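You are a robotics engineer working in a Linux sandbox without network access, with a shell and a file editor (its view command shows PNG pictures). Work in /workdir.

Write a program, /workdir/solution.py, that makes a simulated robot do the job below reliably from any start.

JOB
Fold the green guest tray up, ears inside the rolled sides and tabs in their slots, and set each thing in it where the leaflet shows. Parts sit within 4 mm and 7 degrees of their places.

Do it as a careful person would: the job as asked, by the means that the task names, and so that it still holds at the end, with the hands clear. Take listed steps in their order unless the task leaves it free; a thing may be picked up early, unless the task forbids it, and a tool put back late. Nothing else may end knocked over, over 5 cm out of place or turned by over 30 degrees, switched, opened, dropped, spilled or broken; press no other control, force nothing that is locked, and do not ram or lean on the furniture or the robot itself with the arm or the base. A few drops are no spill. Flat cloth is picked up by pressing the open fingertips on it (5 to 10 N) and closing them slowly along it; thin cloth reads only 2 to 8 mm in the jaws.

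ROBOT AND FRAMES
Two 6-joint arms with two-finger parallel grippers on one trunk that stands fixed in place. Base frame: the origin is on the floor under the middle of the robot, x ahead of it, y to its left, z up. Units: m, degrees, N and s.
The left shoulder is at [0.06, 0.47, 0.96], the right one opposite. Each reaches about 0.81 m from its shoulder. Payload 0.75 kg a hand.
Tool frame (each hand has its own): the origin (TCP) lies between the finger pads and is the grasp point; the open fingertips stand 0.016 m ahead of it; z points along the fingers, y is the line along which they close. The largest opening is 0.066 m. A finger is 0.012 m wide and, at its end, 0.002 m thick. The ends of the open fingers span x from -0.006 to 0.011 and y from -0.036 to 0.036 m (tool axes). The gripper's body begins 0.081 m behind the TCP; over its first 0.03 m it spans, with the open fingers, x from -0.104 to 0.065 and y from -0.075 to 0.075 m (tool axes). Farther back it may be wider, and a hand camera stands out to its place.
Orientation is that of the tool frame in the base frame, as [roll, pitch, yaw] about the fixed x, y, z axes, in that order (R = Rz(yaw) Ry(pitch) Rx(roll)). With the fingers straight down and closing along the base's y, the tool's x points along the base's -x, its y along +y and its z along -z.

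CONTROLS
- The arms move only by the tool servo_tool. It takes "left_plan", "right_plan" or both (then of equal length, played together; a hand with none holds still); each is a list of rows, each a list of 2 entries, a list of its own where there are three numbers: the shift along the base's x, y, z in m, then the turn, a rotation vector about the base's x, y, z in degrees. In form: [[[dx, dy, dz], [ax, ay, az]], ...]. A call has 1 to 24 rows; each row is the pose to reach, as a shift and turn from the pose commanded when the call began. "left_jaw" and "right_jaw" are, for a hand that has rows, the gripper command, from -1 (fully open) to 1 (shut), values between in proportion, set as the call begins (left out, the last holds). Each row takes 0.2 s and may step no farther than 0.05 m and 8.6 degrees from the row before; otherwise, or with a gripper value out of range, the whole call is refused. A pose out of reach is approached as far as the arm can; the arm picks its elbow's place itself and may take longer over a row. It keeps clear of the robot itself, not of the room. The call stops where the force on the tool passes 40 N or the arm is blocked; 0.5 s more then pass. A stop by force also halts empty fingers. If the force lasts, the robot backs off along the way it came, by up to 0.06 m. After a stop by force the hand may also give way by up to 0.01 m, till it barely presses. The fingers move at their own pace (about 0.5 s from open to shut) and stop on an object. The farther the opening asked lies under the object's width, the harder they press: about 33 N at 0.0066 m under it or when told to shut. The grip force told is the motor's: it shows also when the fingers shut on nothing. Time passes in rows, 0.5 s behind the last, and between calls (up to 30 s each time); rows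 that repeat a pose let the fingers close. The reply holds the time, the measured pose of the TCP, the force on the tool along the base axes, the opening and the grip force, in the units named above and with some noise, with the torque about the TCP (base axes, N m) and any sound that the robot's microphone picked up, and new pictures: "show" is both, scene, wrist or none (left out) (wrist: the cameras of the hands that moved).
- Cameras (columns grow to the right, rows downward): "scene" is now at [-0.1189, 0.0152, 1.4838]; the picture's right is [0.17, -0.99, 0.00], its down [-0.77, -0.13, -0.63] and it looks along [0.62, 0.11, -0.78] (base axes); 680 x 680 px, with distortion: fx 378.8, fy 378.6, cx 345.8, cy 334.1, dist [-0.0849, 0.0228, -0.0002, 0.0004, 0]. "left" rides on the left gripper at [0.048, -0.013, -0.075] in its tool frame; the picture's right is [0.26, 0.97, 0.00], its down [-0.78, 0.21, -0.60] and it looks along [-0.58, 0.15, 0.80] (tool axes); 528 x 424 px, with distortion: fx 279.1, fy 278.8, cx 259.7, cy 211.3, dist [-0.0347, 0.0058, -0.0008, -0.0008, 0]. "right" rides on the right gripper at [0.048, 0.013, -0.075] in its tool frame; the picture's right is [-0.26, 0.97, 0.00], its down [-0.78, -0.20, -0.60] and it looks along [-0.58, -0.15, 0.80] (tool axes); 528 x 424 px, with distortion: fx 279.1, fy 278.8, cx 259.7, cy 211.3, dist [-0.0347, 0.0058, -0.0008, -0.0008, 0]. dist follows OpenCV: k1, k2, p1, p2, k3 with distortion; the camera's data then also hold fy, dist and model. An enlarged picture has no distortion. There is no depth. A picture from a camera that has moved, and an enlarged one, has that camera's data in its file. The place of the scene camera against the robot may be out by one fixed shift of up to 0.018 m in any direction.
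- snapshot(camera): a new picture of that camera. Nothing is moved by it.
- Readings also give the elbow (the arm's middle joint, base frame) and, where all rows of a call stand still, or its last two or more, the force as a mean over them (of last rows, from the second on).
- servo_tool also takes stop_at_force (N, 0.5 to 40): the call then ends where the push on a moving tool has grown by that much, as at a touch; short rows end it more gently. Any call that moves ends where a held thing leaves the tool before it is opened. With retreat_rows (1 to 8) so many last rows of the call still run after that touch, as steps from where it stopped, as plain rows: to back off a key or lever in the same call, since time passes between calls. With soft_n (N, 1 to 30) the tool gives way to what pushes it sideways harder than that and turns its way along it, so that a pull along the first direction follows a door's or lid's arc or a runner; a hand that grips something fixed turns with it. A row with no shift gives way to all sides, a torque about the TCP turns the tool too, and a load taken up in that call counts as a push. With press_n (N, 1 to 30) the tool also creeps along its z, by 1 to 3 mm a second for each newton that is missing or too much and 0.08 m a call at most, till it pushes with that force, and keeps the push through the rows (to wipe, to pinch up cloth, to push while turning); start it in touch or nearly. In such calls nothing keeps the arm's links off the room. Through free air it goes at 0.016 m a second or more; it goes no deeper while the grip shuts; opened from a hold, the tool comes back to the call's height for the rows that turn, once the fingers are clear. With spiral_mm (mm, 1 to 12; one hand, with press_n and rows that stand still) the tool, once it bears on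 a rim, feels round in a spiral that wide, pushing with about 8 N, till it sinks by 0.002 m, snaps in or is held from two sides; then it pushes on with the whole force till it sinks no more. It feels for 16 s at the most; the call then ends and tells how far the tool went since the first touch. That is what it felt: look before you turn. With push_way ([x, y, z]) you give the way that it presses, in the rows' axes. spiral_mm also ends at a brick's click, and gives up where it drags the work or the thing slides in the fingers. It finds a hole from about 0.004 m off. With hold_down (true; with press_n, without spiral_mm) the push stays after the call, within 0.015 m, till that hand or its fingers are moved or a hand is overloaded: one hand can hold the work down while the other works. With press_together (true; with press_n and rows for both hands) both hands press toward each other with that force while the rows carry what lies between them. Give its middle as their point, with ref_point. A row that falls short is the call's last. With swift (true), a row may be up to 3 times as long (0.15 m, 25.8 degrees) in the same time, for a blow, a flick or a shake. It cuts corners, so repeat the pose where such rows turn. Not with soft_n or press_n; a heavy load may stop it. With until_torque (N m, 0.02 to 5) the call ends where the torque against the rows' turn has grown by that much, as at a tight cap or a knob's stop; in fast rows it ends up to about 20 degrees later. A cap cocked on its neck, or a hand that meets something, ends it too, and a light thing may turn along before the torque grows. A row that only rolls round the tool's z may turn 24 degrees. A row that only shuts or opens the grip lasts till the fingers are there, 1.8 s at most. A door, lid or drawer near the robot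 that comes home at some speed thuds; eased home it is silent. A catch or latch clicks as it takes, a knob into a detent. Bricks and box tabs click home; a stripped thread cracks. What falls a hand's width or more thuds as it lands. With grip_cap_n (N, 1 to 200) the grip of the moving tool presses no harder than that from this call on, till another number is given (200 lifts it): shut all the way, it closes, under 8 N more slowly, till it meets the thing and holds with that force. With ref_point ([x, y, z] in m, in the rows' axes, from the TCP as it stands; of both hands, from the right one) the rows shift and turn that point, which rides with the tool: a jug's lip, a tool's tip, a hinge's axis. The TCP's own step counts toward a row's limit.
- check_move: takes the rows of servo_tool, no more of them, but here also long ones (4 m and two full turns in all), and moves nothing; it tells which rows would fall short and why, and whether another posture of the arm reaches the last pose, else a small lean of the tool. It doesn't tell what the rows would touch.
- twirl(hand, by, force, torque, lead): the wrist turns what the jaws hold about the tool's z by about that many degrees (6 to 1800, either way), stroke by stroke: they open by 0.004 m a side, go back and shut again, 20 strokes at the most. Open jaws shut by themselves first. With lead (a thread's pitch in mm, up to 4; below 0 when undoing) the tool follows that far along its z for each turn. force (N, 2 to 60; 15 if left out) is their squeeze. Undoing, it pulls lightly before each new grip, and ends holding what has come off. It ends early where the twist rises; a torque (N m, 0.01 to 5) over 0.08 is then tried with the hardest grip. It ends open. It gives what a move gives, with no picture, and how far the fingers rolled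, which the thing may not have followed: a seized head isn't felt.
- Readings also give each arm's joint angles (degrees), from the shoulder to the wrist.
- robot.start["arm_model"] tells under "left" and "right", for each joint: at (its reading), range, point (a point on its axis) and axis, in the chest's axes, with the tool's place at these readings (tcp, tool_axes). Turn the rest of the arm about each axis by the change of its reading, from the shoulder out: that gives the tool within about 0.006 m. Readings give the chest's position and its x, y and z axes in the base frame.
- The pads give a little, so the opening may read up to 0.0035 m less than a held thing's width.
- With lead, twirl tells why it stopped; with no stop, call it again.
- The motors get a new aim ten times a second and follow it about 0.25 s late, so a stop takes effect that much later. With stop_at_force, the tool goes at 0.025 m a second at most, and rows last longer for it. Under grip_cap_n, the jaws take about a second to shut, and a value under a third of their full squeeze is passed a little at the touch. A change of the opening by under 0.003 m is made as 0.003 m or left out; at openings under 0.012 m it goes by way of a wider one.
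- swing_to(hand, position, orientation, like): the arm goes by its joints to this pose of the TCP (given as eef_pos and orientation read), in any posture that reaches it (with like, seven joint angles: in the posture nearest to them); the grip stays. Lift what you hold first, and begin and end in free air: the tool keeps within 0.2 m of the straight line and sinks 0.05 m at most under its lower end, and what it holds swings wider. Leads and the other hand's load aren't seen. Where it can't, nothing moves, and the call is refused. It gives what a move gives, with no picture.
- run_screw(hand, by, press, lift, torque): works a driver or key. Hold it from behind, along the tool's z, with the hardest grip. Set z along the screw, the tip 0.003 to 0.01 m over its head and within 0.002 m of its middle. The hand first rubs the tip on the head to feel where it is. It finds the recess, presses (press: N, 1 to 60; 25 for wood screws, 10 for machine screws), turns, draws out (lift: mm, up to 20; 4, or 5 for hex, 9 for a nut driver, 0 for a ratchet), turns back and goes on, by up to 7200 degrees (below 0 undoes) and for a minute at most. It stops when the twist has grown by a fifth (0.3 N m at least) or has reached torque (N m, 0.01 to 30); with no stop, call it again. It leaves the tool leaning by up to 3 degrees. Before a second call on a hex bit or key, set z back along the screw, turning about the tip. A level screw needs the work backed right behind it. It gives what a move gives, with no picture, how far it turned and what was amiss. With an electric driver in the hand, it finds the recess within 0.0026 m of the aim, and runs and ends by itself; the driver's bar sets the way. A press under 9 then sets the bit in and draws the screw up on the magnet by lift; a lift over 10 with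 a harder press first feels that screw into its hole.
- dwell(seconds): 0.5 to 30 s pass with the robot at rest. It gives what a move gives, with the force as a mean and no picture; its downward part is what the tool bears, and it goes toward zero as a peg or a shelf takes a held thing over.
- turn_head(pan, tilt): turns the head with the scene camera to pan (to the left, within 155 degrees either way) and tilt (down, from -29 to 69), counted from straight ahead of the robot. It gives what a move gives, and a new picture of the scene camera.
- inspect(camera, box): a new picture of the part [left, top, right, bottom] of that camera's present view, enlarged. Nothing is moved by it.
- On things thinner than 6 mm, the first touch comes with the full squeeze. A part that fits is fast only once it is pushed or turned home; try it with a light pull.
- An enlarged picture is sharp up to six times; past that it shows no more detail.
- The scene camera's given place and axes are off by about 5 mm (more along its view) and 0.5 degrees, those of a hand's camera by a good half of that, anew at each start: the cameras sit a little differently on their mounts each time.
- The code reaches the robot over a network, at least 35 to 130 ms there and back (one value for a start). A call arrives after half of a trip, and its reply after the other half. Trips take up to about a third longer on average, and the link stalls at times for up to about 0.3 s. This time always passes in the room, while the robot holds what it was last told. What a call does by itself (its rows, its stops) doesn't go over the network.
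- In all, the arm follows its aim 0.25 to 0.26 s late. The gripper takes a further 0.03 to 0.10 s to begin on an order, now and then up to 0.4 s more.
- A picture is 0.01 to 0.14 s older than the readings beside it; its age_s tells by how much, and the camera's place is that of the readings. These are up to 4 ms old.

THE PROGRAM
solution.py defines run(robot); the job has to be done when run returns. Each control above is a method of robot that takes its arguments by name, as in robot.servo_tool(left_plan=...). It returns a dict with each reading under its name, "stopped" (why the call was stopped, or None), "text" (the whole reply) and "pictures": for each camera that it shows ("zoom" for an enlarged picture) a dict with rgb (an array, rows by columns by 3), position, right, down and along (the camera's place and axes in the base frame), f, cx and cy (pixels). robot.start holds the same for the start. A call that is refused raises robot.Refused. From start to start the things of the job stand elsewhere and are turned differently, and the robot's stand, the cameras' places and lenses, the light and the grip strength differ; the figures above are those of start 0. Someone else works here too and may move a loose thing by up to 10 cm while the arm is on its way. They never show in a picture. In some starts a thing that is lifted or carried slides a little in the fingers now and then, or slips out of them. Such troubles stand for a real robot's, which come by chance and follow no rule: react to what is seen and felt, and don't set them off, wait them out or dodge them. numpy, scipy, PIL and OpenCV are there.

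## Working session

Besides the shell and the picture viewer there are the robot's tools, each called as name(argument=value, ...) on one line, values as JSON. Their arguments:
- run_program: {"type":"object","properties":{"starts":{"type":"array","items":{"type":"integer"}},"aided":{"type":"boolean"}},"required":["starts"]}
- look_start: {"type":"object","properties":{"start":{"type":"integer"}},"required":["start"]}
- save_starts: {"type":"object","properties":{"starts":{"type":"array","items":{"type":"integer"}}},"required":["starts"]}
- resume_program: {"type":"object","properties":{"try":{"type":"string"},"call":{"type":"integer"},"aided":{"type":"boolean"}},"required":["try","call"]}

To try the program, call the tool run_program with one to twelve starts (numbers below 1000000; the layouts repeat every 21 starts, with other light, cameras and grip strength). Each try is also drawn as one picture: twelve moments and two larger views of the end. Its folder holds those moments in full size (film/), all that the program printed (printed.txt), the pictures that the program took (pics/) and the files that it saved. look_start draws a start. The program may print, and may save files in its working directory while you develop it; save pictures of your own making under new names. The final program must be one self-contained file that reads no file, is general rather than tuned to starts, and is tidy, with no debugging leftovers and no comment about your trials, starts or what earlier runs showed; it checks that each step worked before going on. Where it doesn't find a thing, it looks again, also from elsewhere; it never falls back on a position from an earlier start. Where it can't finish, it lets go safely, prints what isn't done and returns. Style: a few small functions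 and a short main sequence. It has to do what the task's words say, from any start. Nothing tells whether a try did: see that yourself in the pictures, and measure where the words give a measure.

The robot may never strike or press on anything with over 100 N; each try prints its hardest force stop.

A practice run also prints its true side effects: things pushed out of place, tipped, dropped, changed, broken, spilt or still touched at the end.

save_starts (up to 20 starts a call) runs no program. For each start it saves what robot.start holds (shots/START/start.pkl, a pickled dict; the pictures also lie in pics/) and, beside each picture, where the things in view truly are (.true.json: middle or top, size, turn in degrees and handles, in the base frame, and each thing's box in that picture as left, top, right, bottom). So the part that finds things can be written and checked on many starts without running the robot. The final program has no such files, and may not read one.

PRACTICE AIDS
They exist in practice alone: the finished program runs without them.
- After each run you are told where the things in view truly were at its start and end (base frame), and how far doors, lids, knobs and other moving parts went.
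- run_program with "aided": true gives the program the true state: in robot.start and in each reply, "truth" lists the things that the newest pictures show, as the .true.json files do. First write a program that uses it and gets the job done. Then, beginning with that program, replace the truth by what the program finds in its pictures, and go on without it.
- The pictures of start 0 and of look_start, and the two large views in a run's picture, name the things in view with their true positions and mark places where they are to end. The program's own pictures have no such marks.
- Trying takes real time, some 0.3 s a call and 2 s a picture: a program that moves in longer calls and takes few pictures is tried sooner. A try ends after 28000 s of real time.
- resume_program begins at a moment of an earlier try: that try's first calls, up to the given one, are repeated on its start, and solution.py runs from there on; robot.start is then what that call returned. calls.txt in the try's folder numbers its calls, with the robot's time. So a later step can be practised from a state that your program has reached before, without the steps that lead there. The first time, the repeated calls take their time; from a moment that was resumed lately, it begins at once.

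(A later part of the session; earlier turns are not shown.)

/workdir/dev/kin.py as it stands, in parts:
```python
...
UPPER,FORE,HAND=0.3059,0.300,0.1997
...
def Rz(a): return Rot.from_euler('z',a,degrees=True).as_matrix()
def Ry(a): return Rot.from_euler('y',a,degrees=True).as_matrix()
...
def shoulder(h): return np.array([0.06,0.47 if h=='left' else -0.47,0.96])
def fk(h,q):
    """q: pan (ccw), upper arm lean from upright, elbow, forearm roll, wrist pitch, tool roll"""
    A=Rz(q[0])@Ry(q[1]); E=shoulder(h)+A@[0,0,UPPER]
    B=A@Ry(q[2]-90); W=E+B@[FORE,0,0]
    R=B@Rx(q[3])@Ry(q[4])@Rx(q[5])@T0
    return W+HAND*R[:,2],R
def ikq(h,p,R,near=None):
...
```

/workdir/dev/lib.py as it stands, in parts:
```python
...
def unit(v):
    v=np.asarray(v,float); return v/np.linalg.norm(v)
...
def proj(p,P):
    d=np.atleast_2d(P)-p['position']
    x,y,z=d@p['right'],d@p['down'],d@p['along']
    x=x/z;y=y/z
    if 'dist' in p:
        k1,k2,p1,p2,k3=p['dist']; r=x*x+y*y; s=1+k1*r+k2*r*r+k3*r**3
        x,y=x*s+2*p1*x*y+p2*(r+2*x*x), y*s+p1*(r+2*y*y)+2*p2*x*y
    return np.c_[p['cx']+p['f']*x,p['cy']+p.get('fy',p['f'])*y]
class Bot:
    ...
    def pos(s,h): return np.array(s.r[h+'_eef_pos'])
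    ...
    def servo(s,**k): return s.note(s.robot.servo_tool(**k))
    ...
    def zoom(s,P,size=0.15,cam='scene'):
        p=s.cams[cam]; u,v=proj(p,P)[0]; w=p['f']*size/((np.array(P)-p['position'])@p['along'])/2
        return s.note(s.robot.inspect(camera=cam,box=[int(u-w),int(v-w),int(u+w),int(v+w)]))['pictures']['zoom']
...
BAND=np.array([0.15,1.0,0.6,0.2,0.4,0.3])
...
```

run_program(starts=[13], aided=true)

```text
start 13: the program ran to its end; ended at 174 s after 94 calls; force stops 0; side effects: none; picture: runs/007_start13/film.png
truly, at the start (base frame, m): green guest tray middle [0.446, 0.026, 0.741], turned 92.0 degrees; mouthwash middle [0.43, -0.191, 0.776], turned -98.0 degrees; hand lotion middle [0.634, 0.318, 0.776], turned -48.0 degrees; guest soap middle [0.378, 0.306, 0.751], turned -73.0 degrees; cotton pad box middle [0.346, -0.195, 0.752], turned -174.0 degrees; lip balm tin middle [0.456, 0.304, 0.75], turned -111.0 degrees; green guest tray left back ear middle [0.374, -0.104, 0.741], turned to 0.0 degrees (shut 90.0, open 0.0); green guest tray right back ear middle [0.366, 0.151, 0.741], turned to 0.0 degrees (shut 90.0, open 0.0); green guest tray left outer wall middle [0.45, -0.101, 0.741], turned to 0.0 degrees (shut 90.0, open 0.0); green guest tray right inner wall middle [0.44, 0.199, 0.741], turned to -0.0 degrees (shut 90.0, open 0.0); green guest tray left wall top middle [0.451, -0.124, 0.741], turned to -0.0 degrees (shut 90.0, open 0.0); green guest tray right wall top middle [0.441, 0.176, 0.741], turned to -0.0 degrees (shut 90.0, open 0.0); green guest tray back wall middle [0.369, 0.023, 0.741], turned to -0.0 degrees (shut 90.0, open 0.0); green guest tray left inner wall middle [0.451, -0.147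, 0.741], turned to -0.0 degrees (shut 90.0, open 0.0); green guest tray right outer wall middle [0.442, 0.153, 0.741], turned to 0.0 degrees (shut 90.0, open 0.0); green guest tray right front ear middle [0.517, 0.156, 0.741], turned to 0.0 degrees (shut 90.0, open 0.0)
truly, at the end (base frame, m): green guest tray middle [0.446, 0.026, 0.741], turned 92.0 degrees; mouthwash middle [0.43, -0.191, 0.776], turned -98.0 degrees; hand lotion middle [0.634, 0.318, 0.776], turned -48.0 degrees; guest soap middle [0.378, 0.306, 0.751], turned -73.0 degrees; cotton pad box middle [0.346, -0.195, 0.752], turned -174.0 degrees; lip balm tin middle [0.456, 0.304, 0.75], turned -111.0 degrees; small trim ring middle [0.372, 0.419, 0.754], turned -90.0 degrees; small flush button middle [0.372, 0.492, 0.761], turned -90.0 degrees; green guest tray right inner wall middle [0.44, 0.199, 0.741], turned to -0.0 degrees (shut 90.0, open 0.0); cover plate middle [0.496, 0.481, 0.767], turned -90.0 degrees; green guest tray right back ear middle [0.366, 0.151, 0.741], turned to 0.0 degrees (shut 90.0, open 0.0); green guest tray right wall top middle [0.441, 0.176, 0.741], turned to -0.0 degrees (shut 90.0, open 0.0); large flush button middle [0.372, 0.565, 0.761], turned -90.0 degrees; green guest tray right outer wall middle [0.442, 0.153, 0.741], turned to 0.0 degrees (shut 90.0, open 0.0); green guest tray left inner wall middle [0.451, -0.147, 0.741], turned to -0.0 degrees (shut 90.0, open 0.0); green guest tray left back ear middle [0.374, -0.104, 0.741], turned to 0.0 degrees (shut 90.0, open 0.0)
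truly, parts that move: green guest tray left back ear turns from 90 (shut) to 0 (open) degrees: 0 at the start, 0 to 0 on the way, 0 at the end; green guest tray right back ear turns from 90 (shut) to 0 (open) degrees: 0 at the start, 0 to 0 on the way, 0 at the end; green guest tray left outer wall turns from 90 (shut) to 0 (open) degrees: 0 at the start, 0 to 0 on the way, 0 at the end; green guest tray right inner wall turns from 90 (shut) to 0 (open) degrees: -0 at the start, -0 to -0 on the way, -0 at the end; green guest tray left wall top turns from 90 (shut) to 0 (open) degrees: -0 at the start, -0 to -0 on the way, -0 at the end; green guest tray right wall top turns from 90 (shut) to 0 (open) degrees: -0 at the start, -0 to -0 on the way, -0 at the end; green guest tray back wall turns from 90 (shut) to 0 (open) degrees: -0 at the start, -0 to -0 on the way, -0 at the end; green guest tray left inner wall turns from 90 (shut) to 0 (open) degrees: -0 at the start, -0 to -0 on the way, -0 at the end
289] err [ 0.3 -0.4 -3.4] 0.5 F [-4.5  3.1  1.9] op 0.0659
 l t 78.8 tip [0.3478 0.1438 0.8576] err [-2.2  0.7 -2.6] 1.0 F [-2.5  6.   1.1] op 0.0659
 l t 81.3 tip [0.4202 0.1057 0.8828] err [-1.6 -2.4 -2.6] 0.8 F [-4.2  6.1  1.1] op 0.0659
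 l t 84.2 tip [0.3805 0.0984 0.8863] err [ 0.1  3.5 -2. ] 1.3 F [-5.   6.  -0.6] op 0.0659
 l t 87.4 tip [0.4323 0.0643 0.8177] err [-2.5  2.1 -3.3] 0.6 F [ 0.7 -1.4  2.3] op 0.0659
 r t 96.6 tip [ 0.4239 -0.0661  0.8264] err [-3.  -2.4 -7.7] 0.9 F [-5.  -3.7  2.8] op 0.0659
 r t 100.8 tip [ 0.4407 -0.0381  0.846 ] err [-1.2 -5.  -9.2] 1.7 F [-5.7 -5.   0.5] op 0.0659
 r t 105.7 tip [ 0.3851 -0.1219  0.8152] err [-1.6 -2.3  0.7] 0.7 F [ 7.   6.3 -3. ] op 0.0659
 r t 108.1 tip [ 0.3445 -0.033   0.8127] err [-2.5 -0.6 -4.6] 0.6 F [-5.7 -7.6  0.3] op 0.0659
 r t 111.0 tip [0.4409 0.0075 0.8752] err [ 0.5  1.8 -5. ] 0.7 F [ -9. -12.  -2.] op 0.0659
 r t 114.4 tip [ 0.3945 -0.1293  0.8757] err [-0.4  0.9  2.6] 0.5 F [ 6.7  8.  -2.5] op 0.0659
 r t 119.1 tip [ 0.4343 -0.0573  0.835 ] err [ 0.2 -1.6 -3.5] 0.8 F [-8.8 -7.6  1.6] op 0.0659
 r t 123.3 tip [ 0.4333 -0.1091  0.8611] err [-0.7 -5.1 -3.3] 1.6 F [1.7 1.  2.5] op 0.0659
 r t 127.4 tip [ 0.4311 -0.0128  0.821 ] err [-1.   0.7 -1.3] 0.4 F [-6.8 -6.3  1.4] op 0.0659
 r t 131.1 tip [ 0.3844 -0.1179  0.859 ] err [-1.2  1.7  3.1] 1.0 F [ 7.   7.1 -2.1] op 0.0659
 r t 134.3 tip [ 0.4397 -0.0645  0.8364] err [-4.1  3.9 -0.2] 1.4 F [-6.1 -6.4  1.4] op 0.0659
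 r t 138.4 tip [ 0.4052 -0.0693  0.8902] err [1.4 1.1 2.2] 0.2 F [ 2.2  2.5 -4.5] op 0.0659
 r t 141.8 tip [ 0.3653 -0.0375  0.8138] err [ 1.6 -1.4 -2.2] 1.1 F [-5.6 -6.8  1.2] op 0.0659
 r t 145.5 tip [ 0.4346 -0.055   0.882 ] err [ 1.2 -5.4 -2. ] 1.6 F [ 9.   6.8 -2.3] op 0.0659
 r t 148.1 tip [0.3503 0.0168 0.8764] err [-3.1  2.1 -4.1] 0.8 F [-5.7 -9.1 -0.1] op 0.0659
 r t 152.6 tip [ 0.4135 -0.0269  0.8638] err [ 0.1 -2.  -4.1] 1.0 F [ 3.4  4.9 -1.3] op 0.0659
 r t 155.1 tip [ 0.3566 -0.0676  0.8307] err [ 1.3 -1.   3.9] 0.6 F [ 7.3  8.4 -2.9] op 0.0659
 r t 158.3 tip [ 0.3639 -0.13    0.8801] err [-0.4 -2.   5. ] 0.4 F [ 6.4  5.  -3.3] op 0.0659
 r t 161.8 tip [ 0.4099 -0.1194  0.8122] err [-1.6  0.8 -4. ] 0.6 F [-7.8 -4.8  0.8] op 0.0659
 r t 164.8 tip [ 0.4449 -0.1006  0.8518] err [-0.5 -1.6  2. ] 0.6 F [ 7.8  5.2 -4. ] op 0.0659
 r t 167.3 tip [ 0.4129 -0.0989  0.8748] err [-4.   1.3 -0.2] 0.8 F [ 4.7  6.2 -3.3] op 0.0659
 r t 169.9 tip [ 0.3827 -0.0392  0.8482] err [ 0.4  1.6 -6.1] 0.2 F [-6.3 -8.2 -0.2] op 0.0659
```

```bash
cd /workdir && cat > t2.py <<'E'
import sys; sys.path.insert(0,'dev')
from kin import *
import pickle,cv2
np.set_printoptions(precision=2, suppress=True, linewidth=170)
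out,T,z,sc=pickle.load(open(sys.argv[1]+'/out.pkl','rb'))
def jac(h,q):
    p,R=fk(h,q); J=[]
    for i in range(6):
        p2,R2=fk(h,q+np.eye(6)[i]*1e-3); J.append(np.r_[p2-p,Rot.from_matrix(R2@R.T).as_rotvec()]/np.radians(1e-3))
    return np.array(J).T
for h in ('left','right'):
    D=[];S=[];Tq=[];Q=[]
    for hh,r,(qd,qc,q,s,F,M) in out:
        if hh!=h: continue
        D.append(qc-q);S.append(s);Tq.append(-jac(h,q).T@np.r_[F,M]);Q.append(q)
    D,S,Tq,Q=map(np.array,(D,S,Tq,Q))
    for j in range(6):
        A=np.c_[np.ones(len(D)),S[:,j]]; c=np.linalg.lstsq(A,D[:,j],rcond=None)[0]
        B=np.c_[np.ones(len(D)),Tq[:,j]]; c2=np.linalg.lstsq(B,D[:,j],rcond=None)[0]
        print(h,j,'bias,band',c,'res %.2f'%(A@c-D[:,j]).std(),' | by torque',c2,'res %.2f'%(B@c2-D[:,j]).std(),'tq std %.2f'%Tq[:,j].std())
    if h=='right': print(np.c_[Q[:,1:3],S[:,1:3],D[:,1:3],Tq[:,1:3],S[:,3:5],D[:,3:5]])
ims=[cv2.resize(r['pictures'][h]['rgb'],(330,265)) for h,r,_ in out[:8]+out[22:26]]
cv2.imwrite('pics/m.png',np.vstack([np.hstack(ims[i:i+4]) for i in range(0,12,4)])[:,:,::-1])
E
python3 t2.py runs/007_start13
```

```text
left 0 bias,band [-0.15  0.12] res 0.12  | by torque [-0.15  0.06] res 0.16 tq std 0.50
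left 1 bias,band [-0.4   0.59] res 0.26  | by torque [-0.08  0.47] res 0.51 tq std 0.66
left 2 bias,band [0.2  0.33] res 0.19  | by torque [0.23 0.17] res 0.18 tq std 1.88
left 3 bias,band [0.51 0.66] res 1.10  | by torque [0.68 2.35] res 1.19 tq std 0.18
left 4 bias,band [-0.89  0.15] res 0.29  | by torque [-0.9  -0.05] res 0.32 tq std 1.07
left 5 bias,band [-0.92  0.32] res 1.31  | by torque [-0.87 -9.61] res 1.20 tq std 0.07
right 0 bias,band [0.07 0.09] res 0.08  | by torque [0.08 0.05] res 0.12 tq std 0.52
right 1 bias,band [-0.53  0.7 ] res 0.36  | by torque [-0.23  0.36] res 0.72 tq std 0.76
right 2 bias,band [0.52 0.43] res 0.37  | by torque [0.55 0.17] res 0.38 tq std 2.44
right 3 bias,band [-0.11  0.37] res 0.87  | by torque [-0.15 -0.13] res 0.95 tq std 0.13
right 4 bias,band [-1.56  0.18] res 0.37  | by torque [-1.53 -0.09] res 0.38 tq std 1.55
right 5 bias,band [0.19 0.28] res 0.96  | by torque [0.23 1.37] res 1.00 tq std 0.04
[[ 38.73  92.5    1.    -1.     0.67  -0.1    0.59  -1.4    1.    -1.    -1.2   -1.83]
 [ 41.87  82.43   1.    -1.     0.39  -0.25  -0.34  -2.17   1.     1.     0.85  -1.33]
 [ 37.62  89.73  -1.     1.    -1.06   1.02  -0.07   2.78  -1.     1.     0.62  -1.8 ]
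 [ 45.56  74.58   1.    -1.     0.46  -0.47  -0.94  -3.04  -1.     1.    -0.52  -1.23]
 [ 59.48  36.92   1.    -1.    -0.36   0.72  -2.08  -3.88  -1.     1.    -0.79  -1.63]
 [ 32.01  84.34  -1.     1.    -1.47   1.28  -0.66   2.44   1.    -1.    -0.41  -2.13]
 [ 52.98  56.38   1.    -1.     0.05   0.08  -0.5   -3.03   1.     1.     0.39  -1.36]
 [ 40.35  83.63   1.     1.     0.55   0.64   1.51   1.47   1.     1.     1.5   -0.82]
 [ 48.38  73.66   1.    -1.     0.15   0.    -0.17  -2.37  -1.     1.     0.35  -1.39]
 [ 35.92  80.97  -1.     1.    -1.54   1.39   0.04   2.89  -1.     1.    -0.56  -1.74]
 [ 41.58  82.09   1.    -1.     0.6   -0.48  -0.26  -2.56  -1.    -1.    -1.64  -1.17]
 [ 37.11  75.33  -1.    -1.    -1.7    0.52  -2.06  -0.42  -1.     1.    -0.87  -1.54]
 [ 52.24  60.95   1.    -1.    -0.15   0.73  -0.48  -2.41   1.     1.    -0.23  -1.83]
 [ 37.46  83.97  -1.     1.    -1.26   0.59  -0.61   2.55   1.    -1.     1.36  -0.97]
 [ 42.82  68.2    1.    -1.    -0.25   0.43  -0.63  -3.01  -1.     1.    -0.36  -1.33]
 [ 43.35  70.01   0.05   1.    -1.24   1.4   -0.3    1.29  -1.    -1.    -0.67  -2.19]
 [ 37.15  88.15  -1.     1.    -1.29   1.16  -0.26   2.99   1.    -1.     0.58  -1.93]
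 [ 19.14 111.77  -1.     1.    -0.61   0.93  -1.09   1.57  -1.    -1.     1.31  -2.2 ]
 [ 41.63  82.96   1.    -1.     0.32   0.03  -0.65  -2.89   1.     1.     0.51  -1.38]
 [ 33.66  97.52  -1.     1.    -0.88   0.47  -1.36   1.67  -1.    -1.    -0.46  -1.46]
 [ 28.63  97.77  -1.     1.    -0.94   0.68  -0.9    1.67  -1.     1.    -2.16  -1.23]
 [ 43.85  71.28   1.    -1.     0.07  -0.11  -0.94  -3.17   1.     1.    -0.74  -0.76]]
```

View /workdir/pics/m.png

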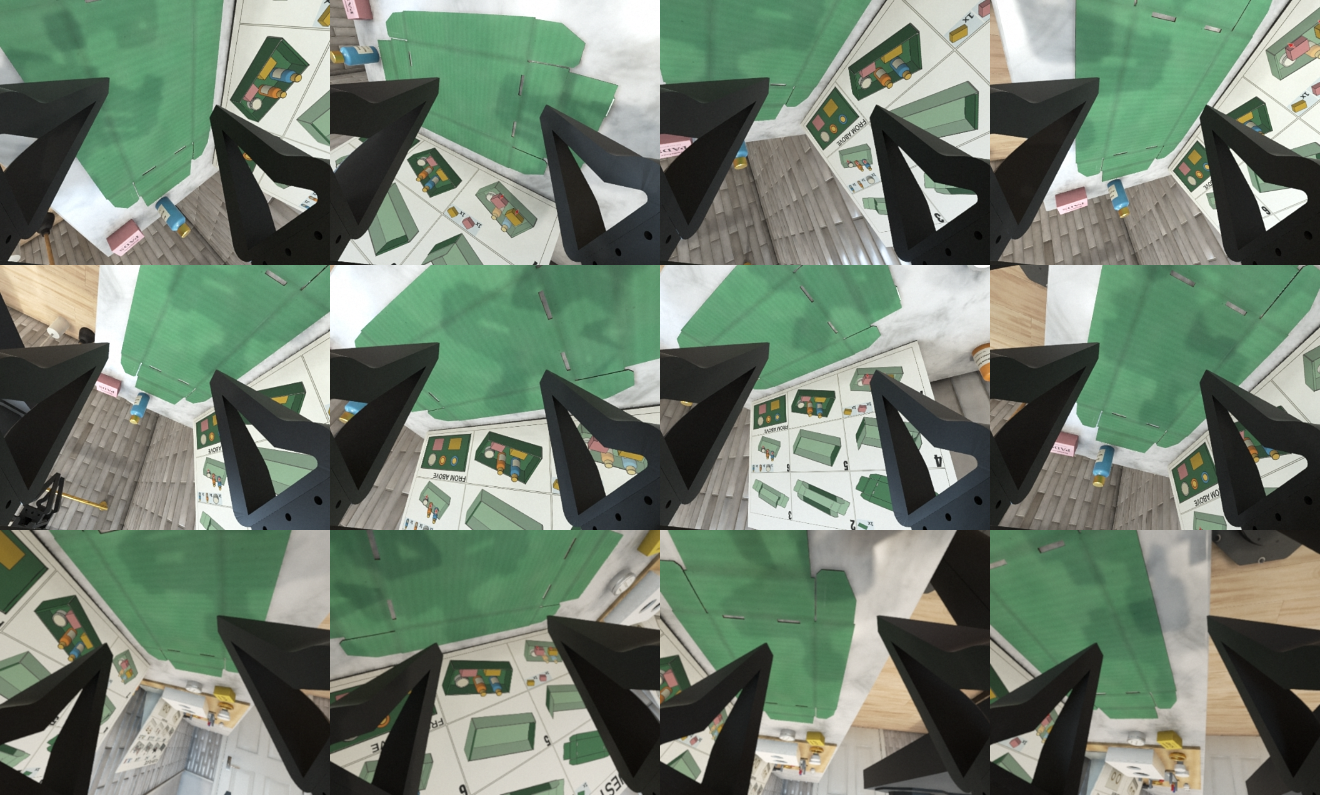

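```bash
cd /workdir && cat > t3.py <<'E'
import sys; sys.path.insert(0,'dev')
from kin import *
from lib import *
from scipy.optimize import least_squares
np.set_printoptions(precision=2, suppress=True, linewidth=170)
out,T,z,sc=pickle.load(open(sys.argv[1]+'/out.pkl','rb'))
for h in H:
    L=[l for hh,r,l in out if hh==h]
    def res(x,pri=True):
        o=[]
        for qd,qc,q,s,F,M in L:
            p,R=fk(h,qc); qq=ikq(h,p+x[:3]/1000,R@Rot.from_rotvec(x[3:6],degrees=True).as_matrix(),qc)
            o.append(qq-q-x[6:12]-x[12:18]*s)
        o=np.array(o)
        return np.r_[o.ravel(),x[6:12]*0.3,x[:3]*0.01] if pri else o
    x=least_squares(res,np.zeros(18)).x
    print(h,'dp',x[:3],'dR',x[3:6],'bias',x[6:12],'band',x[12:],'res',res(x,False).std(0))
# rectify
c=np.array(T['centre']); ps=np.radians(T['yaw']-90); ex=np.array([np.cos(ps),np.sin(ps),0]); ey=np.array([-np.sin(ps),np.cos(ps),0])
k=4000; Y,X=np.meshgrid(np.arange(840,-840,-1)/k,np.arange(440,-440,-1)/k)
P=c+[0,0,0.0008]+X.reshape(-1,1)*ex+Y.reshape(-1,1)*ey
uv=proj(z,P).astype(np.float32).reshape(*X.shape,2)
cv2.imwrite('pics/m.png',cv2.remap(z['rgb'],uv[...,0],uv[...,1],cv2.INTER_CUBIC)[:,:,::-1])
E
python3 t3.py runs/007_start13
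```

```text
left dp [ 2.07 -1.93  6.95] dR [ 0.09 -0.3   0.29] bias [-0.06 -0.79 -0.72  0.01  0.02  0.  ] band [0.1  0.65 0.41 0.1  0.22 0.12] res [0.12 0.16 0.16 0.37 0.2  0.39]
right dp [1.73 0.84 6.57] dR [-0.27  0.11 -0.02] bias [-0.11 -0.78 -0.53  0.05 -0.17  0.  ] band [0.07 0.74 0.44 0.18 0.12 0.05] res [0.09 0.23 0.27 0.28 0.2  0.28]
```

View /workdir/pics/m.png

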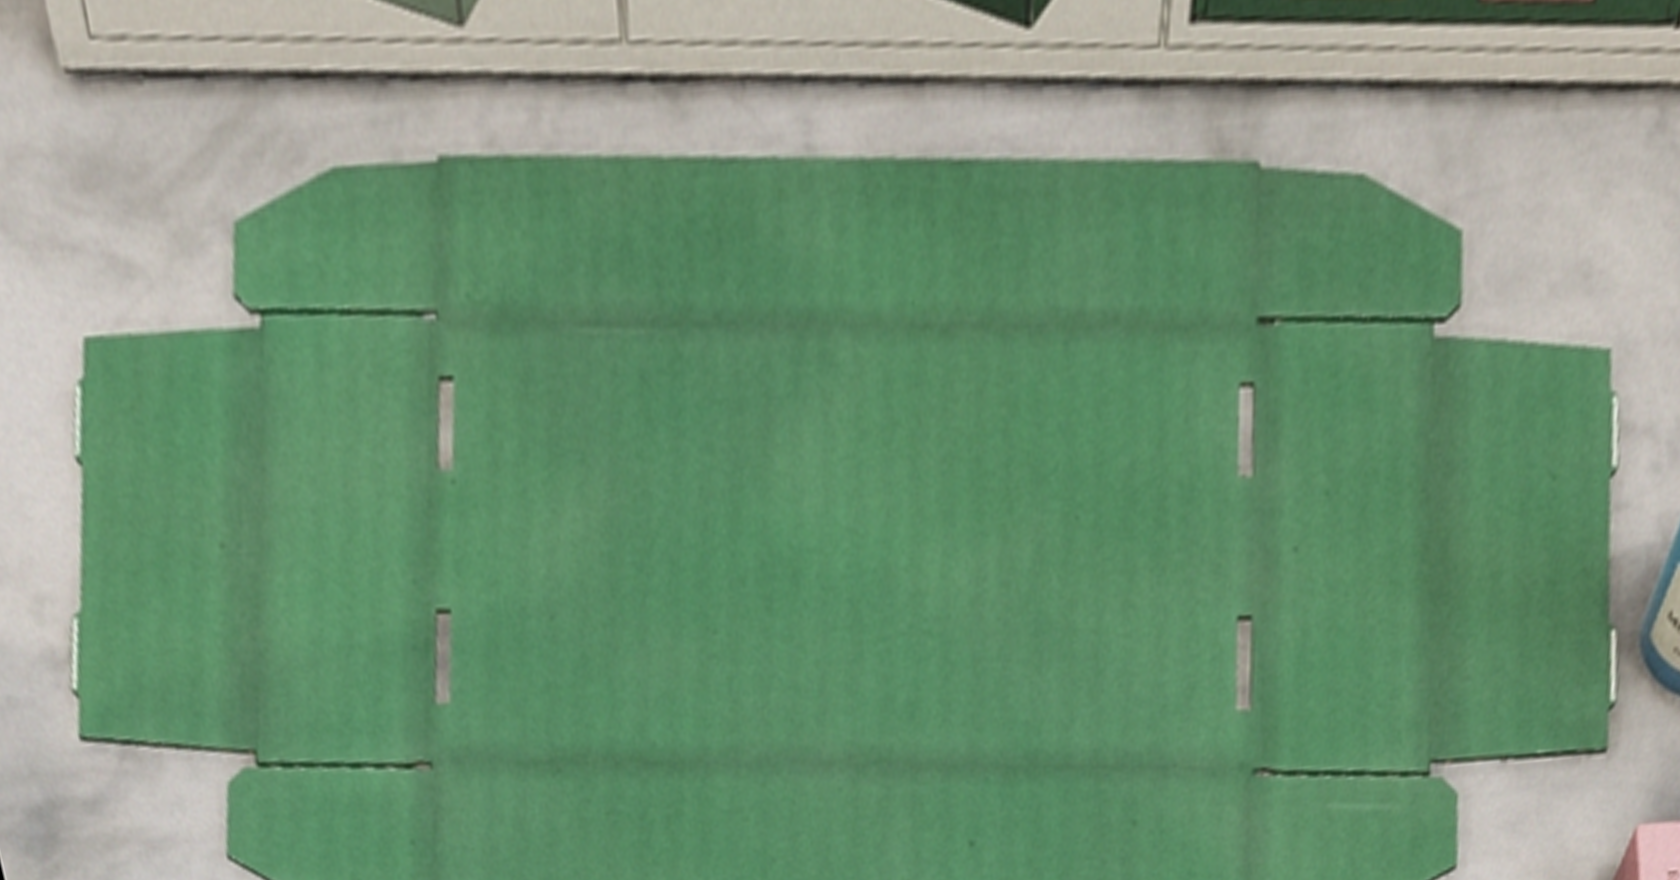

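```bash
cd /workdir && cat > dev/vis.py <<'E'
from scipy.optimize import least_squares
from scipy.ndimage import map_coordinates, gaussian_filter1d
TABLE=0.74; CARD=0.0016
def rmat(v): return Rot.from_rotvec(v).as_matrix()
def outline(step=0.004):
    """points on the flat blank's edges and their outward normals"""
    segs=[[(0.0975,0),(0.0975,0.103)],[(0.0957,0.104),(0.0937,0.129)],[(0.0937,0.129),(0.0805,0.154)],[(0.0805,0.154),(0.0615,0.154)],
          [(0.053,0.156),(0.0503,0.1915)],[(0.0503,0.1915),(0.041,0.1915)],[(0.018,0.1915),(0,0.1915)],
          [(0.0175,0.0985),(0.0175,0.102)],[(0.0175,0.102),(0.041,0.102)],[(0.041,0.102),(0.041,0.0985)],[(0.041,0.0985),(0.0175,0.0985)]]
    P=[];N=[];I=[]
    for i,(a,b) in enumerate(segs):
        a,b=np.array(a),np.array(b); L=np.linalg.norm(b-a); d=(b-a)/L; n=max(1,int(L/step))
        for t in (np.arange(n)+0.5)/n:
            for sx in (1,-1):
                for sy in (1,-1):
                    p=a+(b-a)*t; P.append([p[0]*sx,p[1]*sy,CARD]); N.append([d[1]*sx,-d[0]*sy,0]); I.append(i)
    return np.array(P),np.array(N),np.array(I)
def moved(pic,x,about):
    R=rmat(x[3:6]); o=dict(pic); o['position']=about+R@(pic['position']-about)+x[:3]
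    for k in ('right','down','along'): o[k]=R@pic[k]
    return o
def edges(pic,P,N,reach):
    im=pic['rgb'].astype(np.float32); g=im[...,1]-im[...,0]; v=im.mean(2)
    uv=proj(pic,P); t=proj(pic,P+np.cross(N,[0,0,1])*1e-3)-uv; n=np.c_[t[:,1],-t[:,0]]; n/=np.linalg.norm(n,axis=1)[:,None]
    n*=np.sign(((proj(pic,P+N*1e-3)-uv)*n).sum(1))[:,None]
    s=np.arange(-reach-4,reach+4.1,0.5); X=uv[:,None]+s[None,:,None]*n[:,None]
    G=sum(map_coordinates(g,[X[...,1]+k*n[:,None,0],X[...,0]-k*n[:,None,1]],order=1,cval=np.nan) for k in (-1,0,1))/3
    V=map_coordinates(v,[X[...,1],X[...,0]],order=1,cval=np.nan)
    D=-gaussian_filter1d(np.nan_to_num(G),2,axis=1,order=1)
    ok=np.zeros_like(D,bool); ok[:,8:-8]=(G[:,2:-14]>15)&(G[:,13:-3]<0.4*G[:,2:-14])&(V[:,16:]>0.85*V[:,:-16])
    D2=np.where(ok,D,0)/(1+(s/reach)**2); j=D2.argmax(1).clip(1,len(s)-2); i=np.arange(len(P))
    a,b,c=D[i,j-1],D[i,j],D[i,j+1]; good=(D2[i,j]>1)&(b>=a)&(b>=c)&((P-pic['position'])@pic['along']>0.02)
    off=s[j]+0.25*(a-c)/np.minimum(a-2*b+c,-1e-6)
    return uv+off[:,None]*n,n,good
def fit_cam(pic,P,N,about,reaches=(30,20,10,5,3),x0=None,prior=(0.01,0.08)):
    x=np.zeros(6) if x0 is None else x0.copy(); w=np.repeat(1/np.array(prior),3)
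    for reach in reaches:
        E,n,good=edges(moved(pic,x,about),P,N,reach)
        if good.sum()<10: return x,0,9,None
        f=lambda x:np.r_[((proj(moved(pic,x,about),P[good])-E[good])*n[good]).sum(1)/(reach/6),x*w]
        sol=least_squares(f,x,loss='cauchy',x_scale=1/w); x=sol.x
    r=sol.fun[:-6]*reach/6
    return x,int((np.abs(r)<1).sum()),np.median(np.abs(r)),(good,r,sol.jac)
E
cat > mk.sh <<'E'
#!/bin/bash
cat dev/kin.py dev/lib.py dev/vis.py dev/$1.py > solution.py
E
cat > pre.py <<'E'
import sys
for f in ('kin','lib','vis'): exec(open(f'/workdir/dev/{f}.py').read())
np.set_printoptions(precision=2, suppress=True, linewidth=170)
E
cat > t4.py <<'E'
exec(open('pre.py').read())
out,T,z,sc=pickle.load(open(sys.argv[1]+'/out.pkl','rb'))
c=np.array(T['centre']); c[2]=TABLE; RT=Rz((T['yaw']%180)-90)
P,N,I=outline(); Pw=P@RT.T+c; Nw=N@RT.T; ims=[]; res=[]
for h,r,l in out:
    pic=r['pictures'][h]; tcp=np.array(r[h+'_eef_pos']); R=Rot.from_euler('xyz',r[h+'_orientation'],degrees=True).as_matrix()
    x,n,m,ex=fit_cam(pic,Pw,Nw,tcp)
    sd=np.sqrt(np.diag(np.linalg.inv(ex[2].T@ex[2])))
    print(h[0],n,'%.2f'%m,'dp',x[:3]*1000,'dR',np.degrees(x[3:]),'tool',np.degrees(R.T@x[3:]),'sd %.1f'%(sd[:3].max()*1000),np.round(l[2]).astype(int))
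    res.append((h,x,n,m,ex[2],l))
    im=pic['rgb'].copy()
    for u,v in proj(moved(pic,x,tcp),Pw[ex[0]]): cv2.circle(im,(int(u),int(v)),1,(255,0,0),-1)
    ims.append(cv2.resize(im,(330,265),interpolation=cv2.INTER_AREA))
ims=ims[:8]+ims[22:26]
cv2.imwrite('pics/m.png',np.vstack([np.hstack(ims[i:i+4]) for i in range(0,12,4)])[:,:,::-1])
pickle.dump(res,open(sys.argv[1]+'/fit.pkl','wb'))
E
python3 t4.py runs/007_start13
```

```text
l 114 0.08 dp [0.83 0.62 6.07] dR [ 1.96 -2.   -0.77] tool [-1.35  1.66  1.96] sd 0.8 [-59  44  88  50  34  12]
l 154 0.13 dp [-6.    2.11 -0.73] dR [ 2.44  0.53 -2.18] tool [-2.29  1.98  1.35] sd 0.3 [-29  34  94 -47  46  11]
l 68 0.08 dp [-1.3   3.03  2.9 ] dR [ 2.21 -1.69 -0.48] tool [-1.59  1.11  2.06] sd 1.6 [-56  41  81  38  30  -8]
l 137 0.10 dp [0.56 0.74 3.81] dR [ 2.24 -1.82 -0.83] tool [-1.64  1.39  2.1 ] sd 0.3 [-57  36  97  40  27  -5]
l 135 0.09 dp [-2.46  3.97 -1.17] dR [ 3.18 -0.09 -1.29] tool [-0.21  3.31  0.91] sd 0.5 [-37  38  78 -32  55  58]
l 125 0.09 dp [-3.84  3.02  0.18] dR [ 2.84 -0.46 -1.41] tool [-1.91  1.86  1.77] sd 0.3 [-42  41  85 -20  37  14]
l 133 0.07 dp [-3.32  1.9   0.41] dR [ 2.77 -0.72 -1.09] tool [-1.71  1.43  2.1 ] sd 0.4 [-42  20 103   0  31   4]
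l 122 0.11 dp [0.97 3.83 2.23] dR [ 3.27 -0.98 -0.6 ] tool [-1.51  3.03  0.74] sd 0.3 [-45  46  68  -8  59  37]
l 135 0.07 dp [-0.07 -0.04  2.32] dR [ 2.19 -1.64 -0.73] tool [-1.46 -0.77  2.3 ] sd 0.5 [-53  15 119  59  16 -95]
l 144 0.14 dp [1.11 4.34 1.9 ] dR [ 3.21 -1.38 -0.66] tool [-3.4  -0.4   0.97] sd 0.3 [-51  46  67  -5  59 -33]
l 114 0.10 dp [0.55 3.57 2.29] dR [ 3.02 -1.06 -0.78] tool [-1.12  2.8   1.32] sd 0.3 [-50  45  75  -3  47  36]
l 156 0.12 dp [0.74 0.48 4.48] dR [ 2.45 -1.21 -1.05] tool [-0.22  1.91  2.21] sd 0.4 [-51  22 111  33  25  33]
l 148 0.10 dp [-2.63  0.89  2.08] dR [ 2.46  0.22 -1.62] tool [1.72 1.13 2.12] sd 0.5 [-39  23 109 -10  22  91]
l 123 0.07 dp [-1.55  3.31  1.44] dR [ 2.88 -0.34 -0.87] tool [0.45 2.53 1.6 ] sd 1.0 [-42  37  81  -6  39  61]
l 181 0.13 dp [2.2  2.96 3.77] dR [ 3.29 -0.91 -0.64] tool [-0.89  3.29  0.71] sd 0.4 [-43  36  79  -4  62  48]
l 168 0.09 dp [-6.33 -0.42  0.59] dR [ 1.32  1.27 -2.67] tool [ 3.   -0.48  1.12] sd 0.2 [-20  40  98 -66  44 154]
l 154 0.09 dp [-2.49  3.42  0.65] dR [ 2.92  0.03 -1.51] tool [-2.04  2.09  1.51] sd 0.8 [-36  20 102 -23  45  13]
l 145 0.10 dp [-2.11  1.52  2.35] dR [ 2.63  0.21 -1.43] tool [1.59 1.85 1.74] sd 0.3 [-36  33  95 -13  35  89]
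l 99 0.11 dp [ 1.27 -0.36  4.82] dR [ 2.2  -1.99 -0.78] tool [-1.78 -1.47  2.02] sd 0.4 [-59  24 107  43  33 -81]
l 108 0.08 dp [-1.67 -0.16  2.62] dR [ 2.32 -2.21 -0.45] tool [-2.03 -1.4   2.09] sd 0.6 [-54  30  94  44  32 -69]
l 142 0.08 dp [-0.03  3.33  1.67] dR [ 3.24 -1.49 -0.52] tool [-3.36  0.72  1.08] sd 0.3 [-48  34  78  -2  57 -12]
l 101 0.06 dp [-2.07  3.57  2.3 ] dR [ 2.64 -1.08 -0.82] tool [-1.25  1.87  1.95] sd 1.1 [-50  44  81  11  31  16]
r 120 0.06 dp [-11.58  11.55  -3.37] dR [-2.79 -4.28  6.68] tool [ 0.62 -0.56 -8.37] sd 1.3 [ 48  39  93  -1  13 -36]
r 105 0.12 dp [-13.67  10.95  -8.62] dR [-3.75 -5.2   5.45] tool [ 2.   -0.56 -8.15] sd 0.4 [44 42 82 29 23  2]
r 133 0.11 dp [-3.2  2.8 -6.7] dR [-3.84 -4.37  6.02] tool [ 1.44  4.05 -7.18] sd 0.3 [ 41  38  90  19  41 -74]
r 116 0.10 dp [-2.61  4.69 -4.9 ] dR [-2.91 -5.33  5.47] tool [ 4.22  2.33 -6.6 ] sd 0.5 [ 56  46  75   4  48 -35]
r 92 0.07 dp [-2.34  6.21 -0.44] dR [-3.06 -5.81  3.43] tool [ 5.7  -1.17 -4.59] sd 0.8 [ 55  59  37 -11  71  -1]
r 148 0.13 dp [ 1.49  5.94 -1.45] dR [-3.81 -4.9   5.29] tool [ 3.17  3.81 -6.48] sd 0.4 [ 46  32  84  -2  51 -58]
r 97 0.12 dp [-5.81  4.86 -7.83] dR [-4.35 -5.8   4.17] tool [ 6.24 -1.91 -5.23] sd 0.4 [43 53 56 13 64 10]
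r 154 0.11 dp [-11.82   1.83 -16.04] dR [-5.14 -3.64  5.14] tool [-0.41  5.56 -5.91] sd 0.4 [ 30  40  84  51  50 -92]
r 93 0.15 dp [-12.06   8.54  -8.76] dR [-3.63 -5.08  5.34] tool [ 2.83 -0.45 -7.7 ] sd 0.2 [46 48 74 25 31  4]
r 147 0.09 dp [-0.6   4.63 -4.18] dR [-3.78 -5.09  5.14] tool [ 5.24  1.63 -6.05] sd 0.3 [ 46  36  81   4  55 -25]
r 85 0.09 dp [-10.82  15.74  -1.96] dR [-2.98 -5.33  6.28] tool [ 1.52 -3.08 -8.06] sd 0.8 [ 51  42  82 -22  30  35]
r 138 0.10 dp [-2.29 11.11  1.12] dR [-3.18 -5.54  5.08] tool [ 4.84  1.23 -6.45] sd 0.4 [ 55  37  75 -18  51 -29]
r 120 0.12 dp [-1.41  4.82 -5.19] dR [-3.16 -5.84  4.77] tool [ 6.28 -0.94 -5.14] sd 0.4 [54 52 61  1 64  1]
r 106 0.10 dp [-14.31   8.14 -11.99] dR [-4.62 -4.82  4.89] tool [ 3.57  0.59 -7.44] sd 0.5 [ 39  37  84  46  33 -10]
r 147 0.10 dp [-7.13  7.43 -7.03] dR [-2.78 -6.17  4.49] tool [ 3.63 -2.87 -6.68] sd 0.4 [58 43 68  5 48 29]
r 121 0.10 dp [-3.43  4.66 -3.25] dR [-3.19 -5.21  4.91] tool [ 3.03  2.34 -6.84] sd 1.1 [ 51  43  70   0  44 -49]
r 113 0.08 dp [-3.27  1.67 -6.43] dR [-3.38 -4.66  5.82] tool [ 0.32  3.65 -7.32] sd 1.1 [ 49  37  88  20  37 -86]
r 160 0.08 dp [-9.22 10.68 -4.49] dR [-3.19 -4.6   6.36] tool [ 0.69  0.09 -8.44] sd 0.5 [ 46  19 112  18  13 -51]
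r 140 0.11 dp [-5.46  4.03 -6.43] dR [-4.06 -4.38  5.69] tool [ 4.59  0.99 -6.79] sd 0.2 [ 40  42  83  18  45 -16]
r 117 0.08 dp [-14.44  16.32  -4.11] dR [-3.58 -4.56  6.11] tool [ 0.18 -0.63 -8.39] sd 0.5 [42 34 98 21 10 10]
r 122 0.09 dp [-11.89  16.14  -2.66] dR [-3.1  -4.76  6.27] tool [ 0.62 -1.72 -8.26] sd 0.5 [ 48  29  98 -15  19  27]
r 101 0.07 dp [-4.03 12.27 -1.36] dR [-2.8  -5.74  5.27] tool [ 1.88 -4.86 -6.43] sd 0.4 [ 58  44  71 -14  51  56]
```

```bash
cd /workdir && cat > t5.py <<'E'
exec(open('pre.py').read())
def jac(h,q):
    p,R=fk(h,q); J=[]
    for i in range(6):
        p2,R2=fk(h,q+np.eye(6)[i]*1e-3); J.append(np.r_[p2-p,Rot.from_matrix(R2@R.T).as_rotvec()]/np.radians(1e-3))
    return np.array(J).T
def grav(h,q):
    # torque arms of unit masses
    p,R=fk(h,q); A=Rz(q[0])@Ry(q[1]); S=shoulder(h); E=S+A@[0,0,UPPER]; W=p-HAND*R[:,2]
    J=jac(h,q); G=W+0.09*R[:,2]-0.012*R[:,0]; g=np.array([0,0,-9.81]); ax=J[3:].T
    t=np.array([ax[j]@np.cross(G-o,0.9*g) for j,o in enumerate([S,S,E,W,W,W])])
    t[1]+=ax[1]@(np.cross((E+W)/2-S,0.9*g)+np.cross(S+(E-S)*0.6-S,0.8*g)); t[2]+=ax[2]@np.cross((W-E)/2,0.9*g)
    return t
for run in sys.argv[1:]:
  res=pickle.load(open(run+'/fit.pkl','rb'))
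  for h in H:
    L=[r for r in res if r[0]==h and r[2]>60]
    Gs=[grav(h,r[5][2]) for r in L]
    def f(x,use,raw=False):
        o=[]
        for (_,d,n,m,J,(qd,qc,q,s,F,M)),g in zip(L,Gs):
            p,R=fk(h,q); dq=x[:6]+use[0]*x[12:18]*g+use[1]*x[18:24]*np.tanh(g/0.05)+use[2]*x[24:30]*s
            p2,R2=fk(h,q+dq); p2=p2+R2@x[6:9]/1000+np.r_[x[30:32],0]/1000; R2=R2@Rot.from_rotvec(x[9:12],degrees=True).as_matrix()
            e=np.r_[p2-p-d[:3],Rot.from_matrix(R2@(rmat(d[3:])@R).T).as_rotvec()]
            o.append(np.r_[e[:3]*1000,np.degrees(e[3:])]*([1]*6 if raw else [1,1,1,4,4,4]))
        return np.array(o) if raw else np.r_[np.ravel(o),x*np.r_[[0.1]*6,[0.15]*3,[1]*3,[0.1]*6,[0.3]*12,1,1]]
    for use in ((0,0,0),(1,0,0),(1,1,0),(1,1,1)):
        x=least_squares(f,np.zeros(32),args=(use,)).x
        print(h,use,'res',f(x,use,True).std(0),'off',x[:6],'cam',x[6:12])
        if sum(use): print('      grav',x[12:18],'lash',x[18:24],'fric',x[24:30])
    print('g range',np.min(Gs,0),np.max(Gs,0))
E
python3 t5.py runs/007_start13
```

```text
left (0, 0, 0) res [0.54 1.01 0.84 0.1  0.2  0.09] off [-0.55  0.51 -0.38  3.08  1.53 -1.16] cam [ 0.99  0.4  -6.15 -0.26 -0.04 -0.01]
left (1, 0, 0) res [0.47 1.04 0.81 0.12 0.21 0.07] off [-0.56  0.85 -0.69  3.13  1.5  -1.19] cam [ 0.94  0.36 -6.35 -0.24 -0.03 -0.01]
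      grav [-0.   -0.04  0.07 -0.38  0.09 -0.78] lash [ 0. -0. -0. -0.  0. -0.] fric [-0.  0.  0.  0.  0.  0.]
left (1, 1, 0) res [0.46 1.05 0.82 0.12 0.2  0.07] off [-0.56  0.77 -0.61  3.14  1.48 -1.2 ] cam [ 0.93  0.37 -6.35 -0.24 -0.03 -0.01]
      grav [-0.   -0.04  0.06 -0.58 -0.01  1.09] lash [-0.    0.09 -0.07  0.05  0.06 -0.11] fric [-0.  0.  0.  0.  0.  0.]
left (1, 1, 1) res [0.47 0.96 0.8  0.12 0.2  0.07] off [-0.6   0.9  -0.86  3.18  1.51 -1.26] cam [ 0.91  0.39 -6.48 -0.23 -0.04 -0.01]
      grav [ 0.   -0.05  0.14 -0.7  -0.44  2.58] lash [-0.    0.1  -0.1   0.05  0.12 -0.16] fric [-0.03 -0.   -0.01 -0.06 -0.12 -0.07]
g range [-0.    5.16  2.81 -0.28 -0.32 -0.06] [0.   8.78 3.92 0.39 0.45 0.06]
right (0, 0, 0) res [0.71 1.07 0.84 0.17 0.24 0.09] off [ 2.25  1.09 -0.63 -6.9  -1.02  0.13] cam [ 3.08  1.48 -1.95  0.2  -0.21  0.  ]
right (1, 0, 0) res [0.67 1.04 0.73 0.18 0.23 0.1 ] off [ 2.25  1.29 -1.91 -6.98 -1.09  0.19] cam [ 3.    1.69 -2.06  0.15 -0.21  0.  ]
      grav [ 0.   -0.03  0.36 -0.16  0.02 -1.48] lash [-0.  0.  0.  0. -0.  0.] fric [ 0. -0.  0.  0. -0.  0.]
right (1, 1, 0) res [0.68 1.05 0.73 0.18 0.23 0.1 ] off [ 2.26  1.17 -1.69 -6.99 -1.13  0.2 ] cam [ 2.97  1.69 -2.08  0.14 -0.22  0.  ]
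      grav [ 0.   -0.03  0.35 -0.44 -0.1  -3.05] lash [ 0.    0.13 -0.19  0.06  0.09  0.1 ] fric [-0.  0. -0. -0. -0. -0.]
right (1, 1, 1) res [0.72 1.   0.67 0.17 0.23 0.1 ] off [ 2.26  1.33 -1.73 -7.02 -1.09  0.23] cam [ 2.95  1.76 -2.17  0.13 -0.21  0.  ]
      grav [-0.   -0.05  0.38 -0.39 -0.29 -2.85] lash [ 0.    0.15 -0.19  0.05  0.07  0.08] fric [-0.01 -0.01 -0.06  0.01 -0.05  0.  ]
g range [-0.    5.79  3.39 -0.45 -0.07 -0.04] [ 0.   10.12  4.23  0.2   0.54  0.06]
```

```bash
cd /workdir && python3 - <<'E'
s=open('dev/lib.py').read()
s=s[:s.index('BAND=')]
s+='''BAND=np.array([0.1,0.72,0.43,0.15,0.2,0.1]); SAG=np.array([0,-0.78,-0.62,0,0,0.])
DOWN=np.diag([-1.,1,-1])
def slerp(A,B,t): return Rot.from_rotvec(Rot.from_matrix(B@A.T).as_rotvec()*t).as_matrix()@A
def angle(A,B): return np.degrees(Rot.from_matrix(A@B.T).magnitude())
class Arm:
    def __init__(s,b,h,off=np.zeros(6)):
        s.b,s.h=b,h; s.off=np.array(off,float)
        s.cp,s.cR=b.pos(h)+[0.002,-0.0015 if h=='left' else 0.0015,0.007],DOWN.copy(); s.bias=SAG.copy(); s.s=np.zeros(6)
        s.qd=ikq(h,b.pos(h),b.R(h))+s.off
        s.tip,s.R=s.now(); s.band=BAND.copy(); s.log=[]
    def q(s): return ikq(s.h,s.b.pos(s.h),s.b.R(s.h),s.qd-s.off)+s.off
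    def now(s):
        p,R=fk(s.h,s.q()); return p+0.016*R[:,2],R
    def rows(s,poses):
        out=[]; p0,R0=s.cp,s.cR
        for tip,R in poses:
            q=ikq(s.h,tip-0.016*R[:,2],R,s.qd); s.s=np.clip(s.s+(q-s.qd)/0.06,-1,1); s.qd=q
            s.cp,s.cR=fk(s.h,q-s.off+s.bias+s.band*s.s); s.tip,s.R=tip,R
            out.append([list(s.cp-p0),list(Rot.from_matrix(s.cR@R0.T).as_rotvec(degrees=True))])
        return out
    def line(s,way,step=0.02):
        out=[]; p0,R0=s.tip,s.R
        for p,R in way:
            p=np.array(p,float); R=R0 if R is None else R
            n=max(1,int(np.ceil(max(np.linalg.norm(p-p0)/step,angle(R,R0)/5))))
            out+=[(p0+(p-p0)*(i+1)/n,slerp(R0,R,(i+1)/n)) for i in range(n)]; p0,R0=p,R
        return out
    def play(s,poses,jaw=None,**k):
        if jaw is not None: k[s.h+'_jaw']=jaw
        for i in range(0,len(poses),24):
            k[s.h+'_plan']=s.rows(poses[i:i+24]); r=s.b.servo(**k)
            if r['stopped']: print('STOP',s.h,r['stopped'])
        s.log.append((s.qd,ikq(s.h,s.cp,s.cR,s.qd),s.q(),s.s.copy(),s.b.F(s.h),np.array(r[s.h+'_ft_torque'])))
        return r
    def to(s,p,R=None,step=0.02,learn=0,**k):
        r=s.play(s.line([(p,R)],step),**k)
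        if learn: s.learn(learn)
        return r
    def learn(s,g=1.):
        e=s.qd-s.q(); s.bias+=g*e*(np.abs(s.s)>0.99)
    def err(s): return s.now()[0]-s.tip
    def say(s,tag=''):
        p,R=s.now(); T=s.b.T
        print(tag,s.h[0],'tip',np.round(T.loc(p)*1000,1),'err',np.round(T.R.T@s.err()*1000,1),round(angle(s.R,R),1),'F',np.round(T.R.T@s.b.F(s.h),1),'op',s.b.r[s.h+'_opening'])
class Tray:
    def __init__(s,c,yaw): s.c=np.array([c[0],c[1],0.74]); s.yaw=yaw; s.R=Rz(yaw)
    def p(s,x,y,z): return s.c+s.R@[x/1000,y/1000,z/1000]
    def loc(s,p): return s.R.T@(p-s.c)
    def tool(s,lean_x,lean_y,xaz):
        """tool pointing down, its tip leading by lean_x/lean_y degrees along the tray's x/y; xaz: azimuth of the tool's x"""
        z=unit([np.tan(np.radians(lean_x)),np.tan(np.radians(lean_y)),-1]); x=np.array([np.cos(np.radians(xaz)),np.sin(np.radians(xaz)),0])
        y=np.cross([0,0,-1],x)
        if abs(lean_x*x[0]+lean_y*x[1])>=0: x=unit(np.cross(y,z)); y=np.cross(z,x)
        return s.R@np.column_stack([x,y,z])
OFF13={'left':[-0.55,0.51,-0.38,3.08,1.53,-1.16],'right':[2.25,1.09,-0.63,-6.9,-1.02,0.13]}
def setup(robot,state=None,off=OFF13):
    b=Bot(robot); A={h:Arm(b,h,off[h]) for h in H}
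    if state:
        st=pickle.load(open(state,'rb')); b.cams={**st['cams'],**b.cams}; b.truth={**st['truth'],**b.truth}
        for h in H: A[h].__dict__.update(st[h])
    b.A=A; t=b.truth['tray']; b.T=Tray(t['centre'],t['yaw']%180-90); b.flip=t['yaw']>0
    return b,A['left'],A['right'],b.T
def save(b,name='state.pkl'):
    pickle.dump({'cams':b.cams,'truth':b.truth,**{h:{k:v for k,v in a.__dict__.items() if k not in('b','log')} for h,a in b.A.items()}},open(name,'wb'))
def look(b,tag='',P=None,size=0.3):
    b.truth={k:v for k,v in b.truth.items() if 'now' not in v}
    b.zoom(b.T.c+[0.02,0,0.01] if P is None else P+[0.025,0,0],size); t=b.truth['tray']
    sw=str.maketrans('lrfb','rlbf') if b.flip else {}
    print('   ',tag,'tray',t['centre'],t['yaw'],t['tilt'],' '.join(sorted(''.join(w[0] for w in k.split()[1:]).translate(sw)+'=%.0f'%v['now'] for k,v in b.truth.items() if 'now' in v and abs(v['now'])>0.4)))
'''
open('dev/lib.py','w').write(s)
E
cat > dev/e5.py <<'E'
def run(robot):
    b,L,R,T=setup(robot)
    R.to(T.p(0,-50,60),T.tool(10,25,-90+180),jaw=1); R.to(T.p(0,-50,20),learn=1); R.to(T.p(0,-50,10),learn=1);R.say()
    for z in (5,2,0,-3,-6,-10): R.to(T.p(0,-50,z)); R.say()
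    L.to(T.p(-110,50,60),T.tool(30,0,-90),jaw=1); L.to(T.p(-110,50,20),learn=1); L.to(T.p(-110,50,10),learn=1); L.say()
    for z in (5,2,0,-2,-4): L.to(T.p(-110,50,z)); L.say()
    look(b,'down')
    for x in (-105,-102,-99,-96,-93): L.to(T.p(x,50,-4)); L.say()
    look(b,'edge',T.p(-90,50,0),0.15)
    for a in (0,5,10,15,20,30,40,50,60):
        r=37; L.to(T.p(-56-r*np.cos(np.radians(a)),50,r*np.sin(np.radians(a)))); L.say(a)
        if a in(10,20,40,60): look(b,a,T.p(-90,50,0),0.15)
    L.to(T.p(-120,50,40)); look(b,'free')
    save(b)
E
./mk.sh e5
```

```text
(no output)
```

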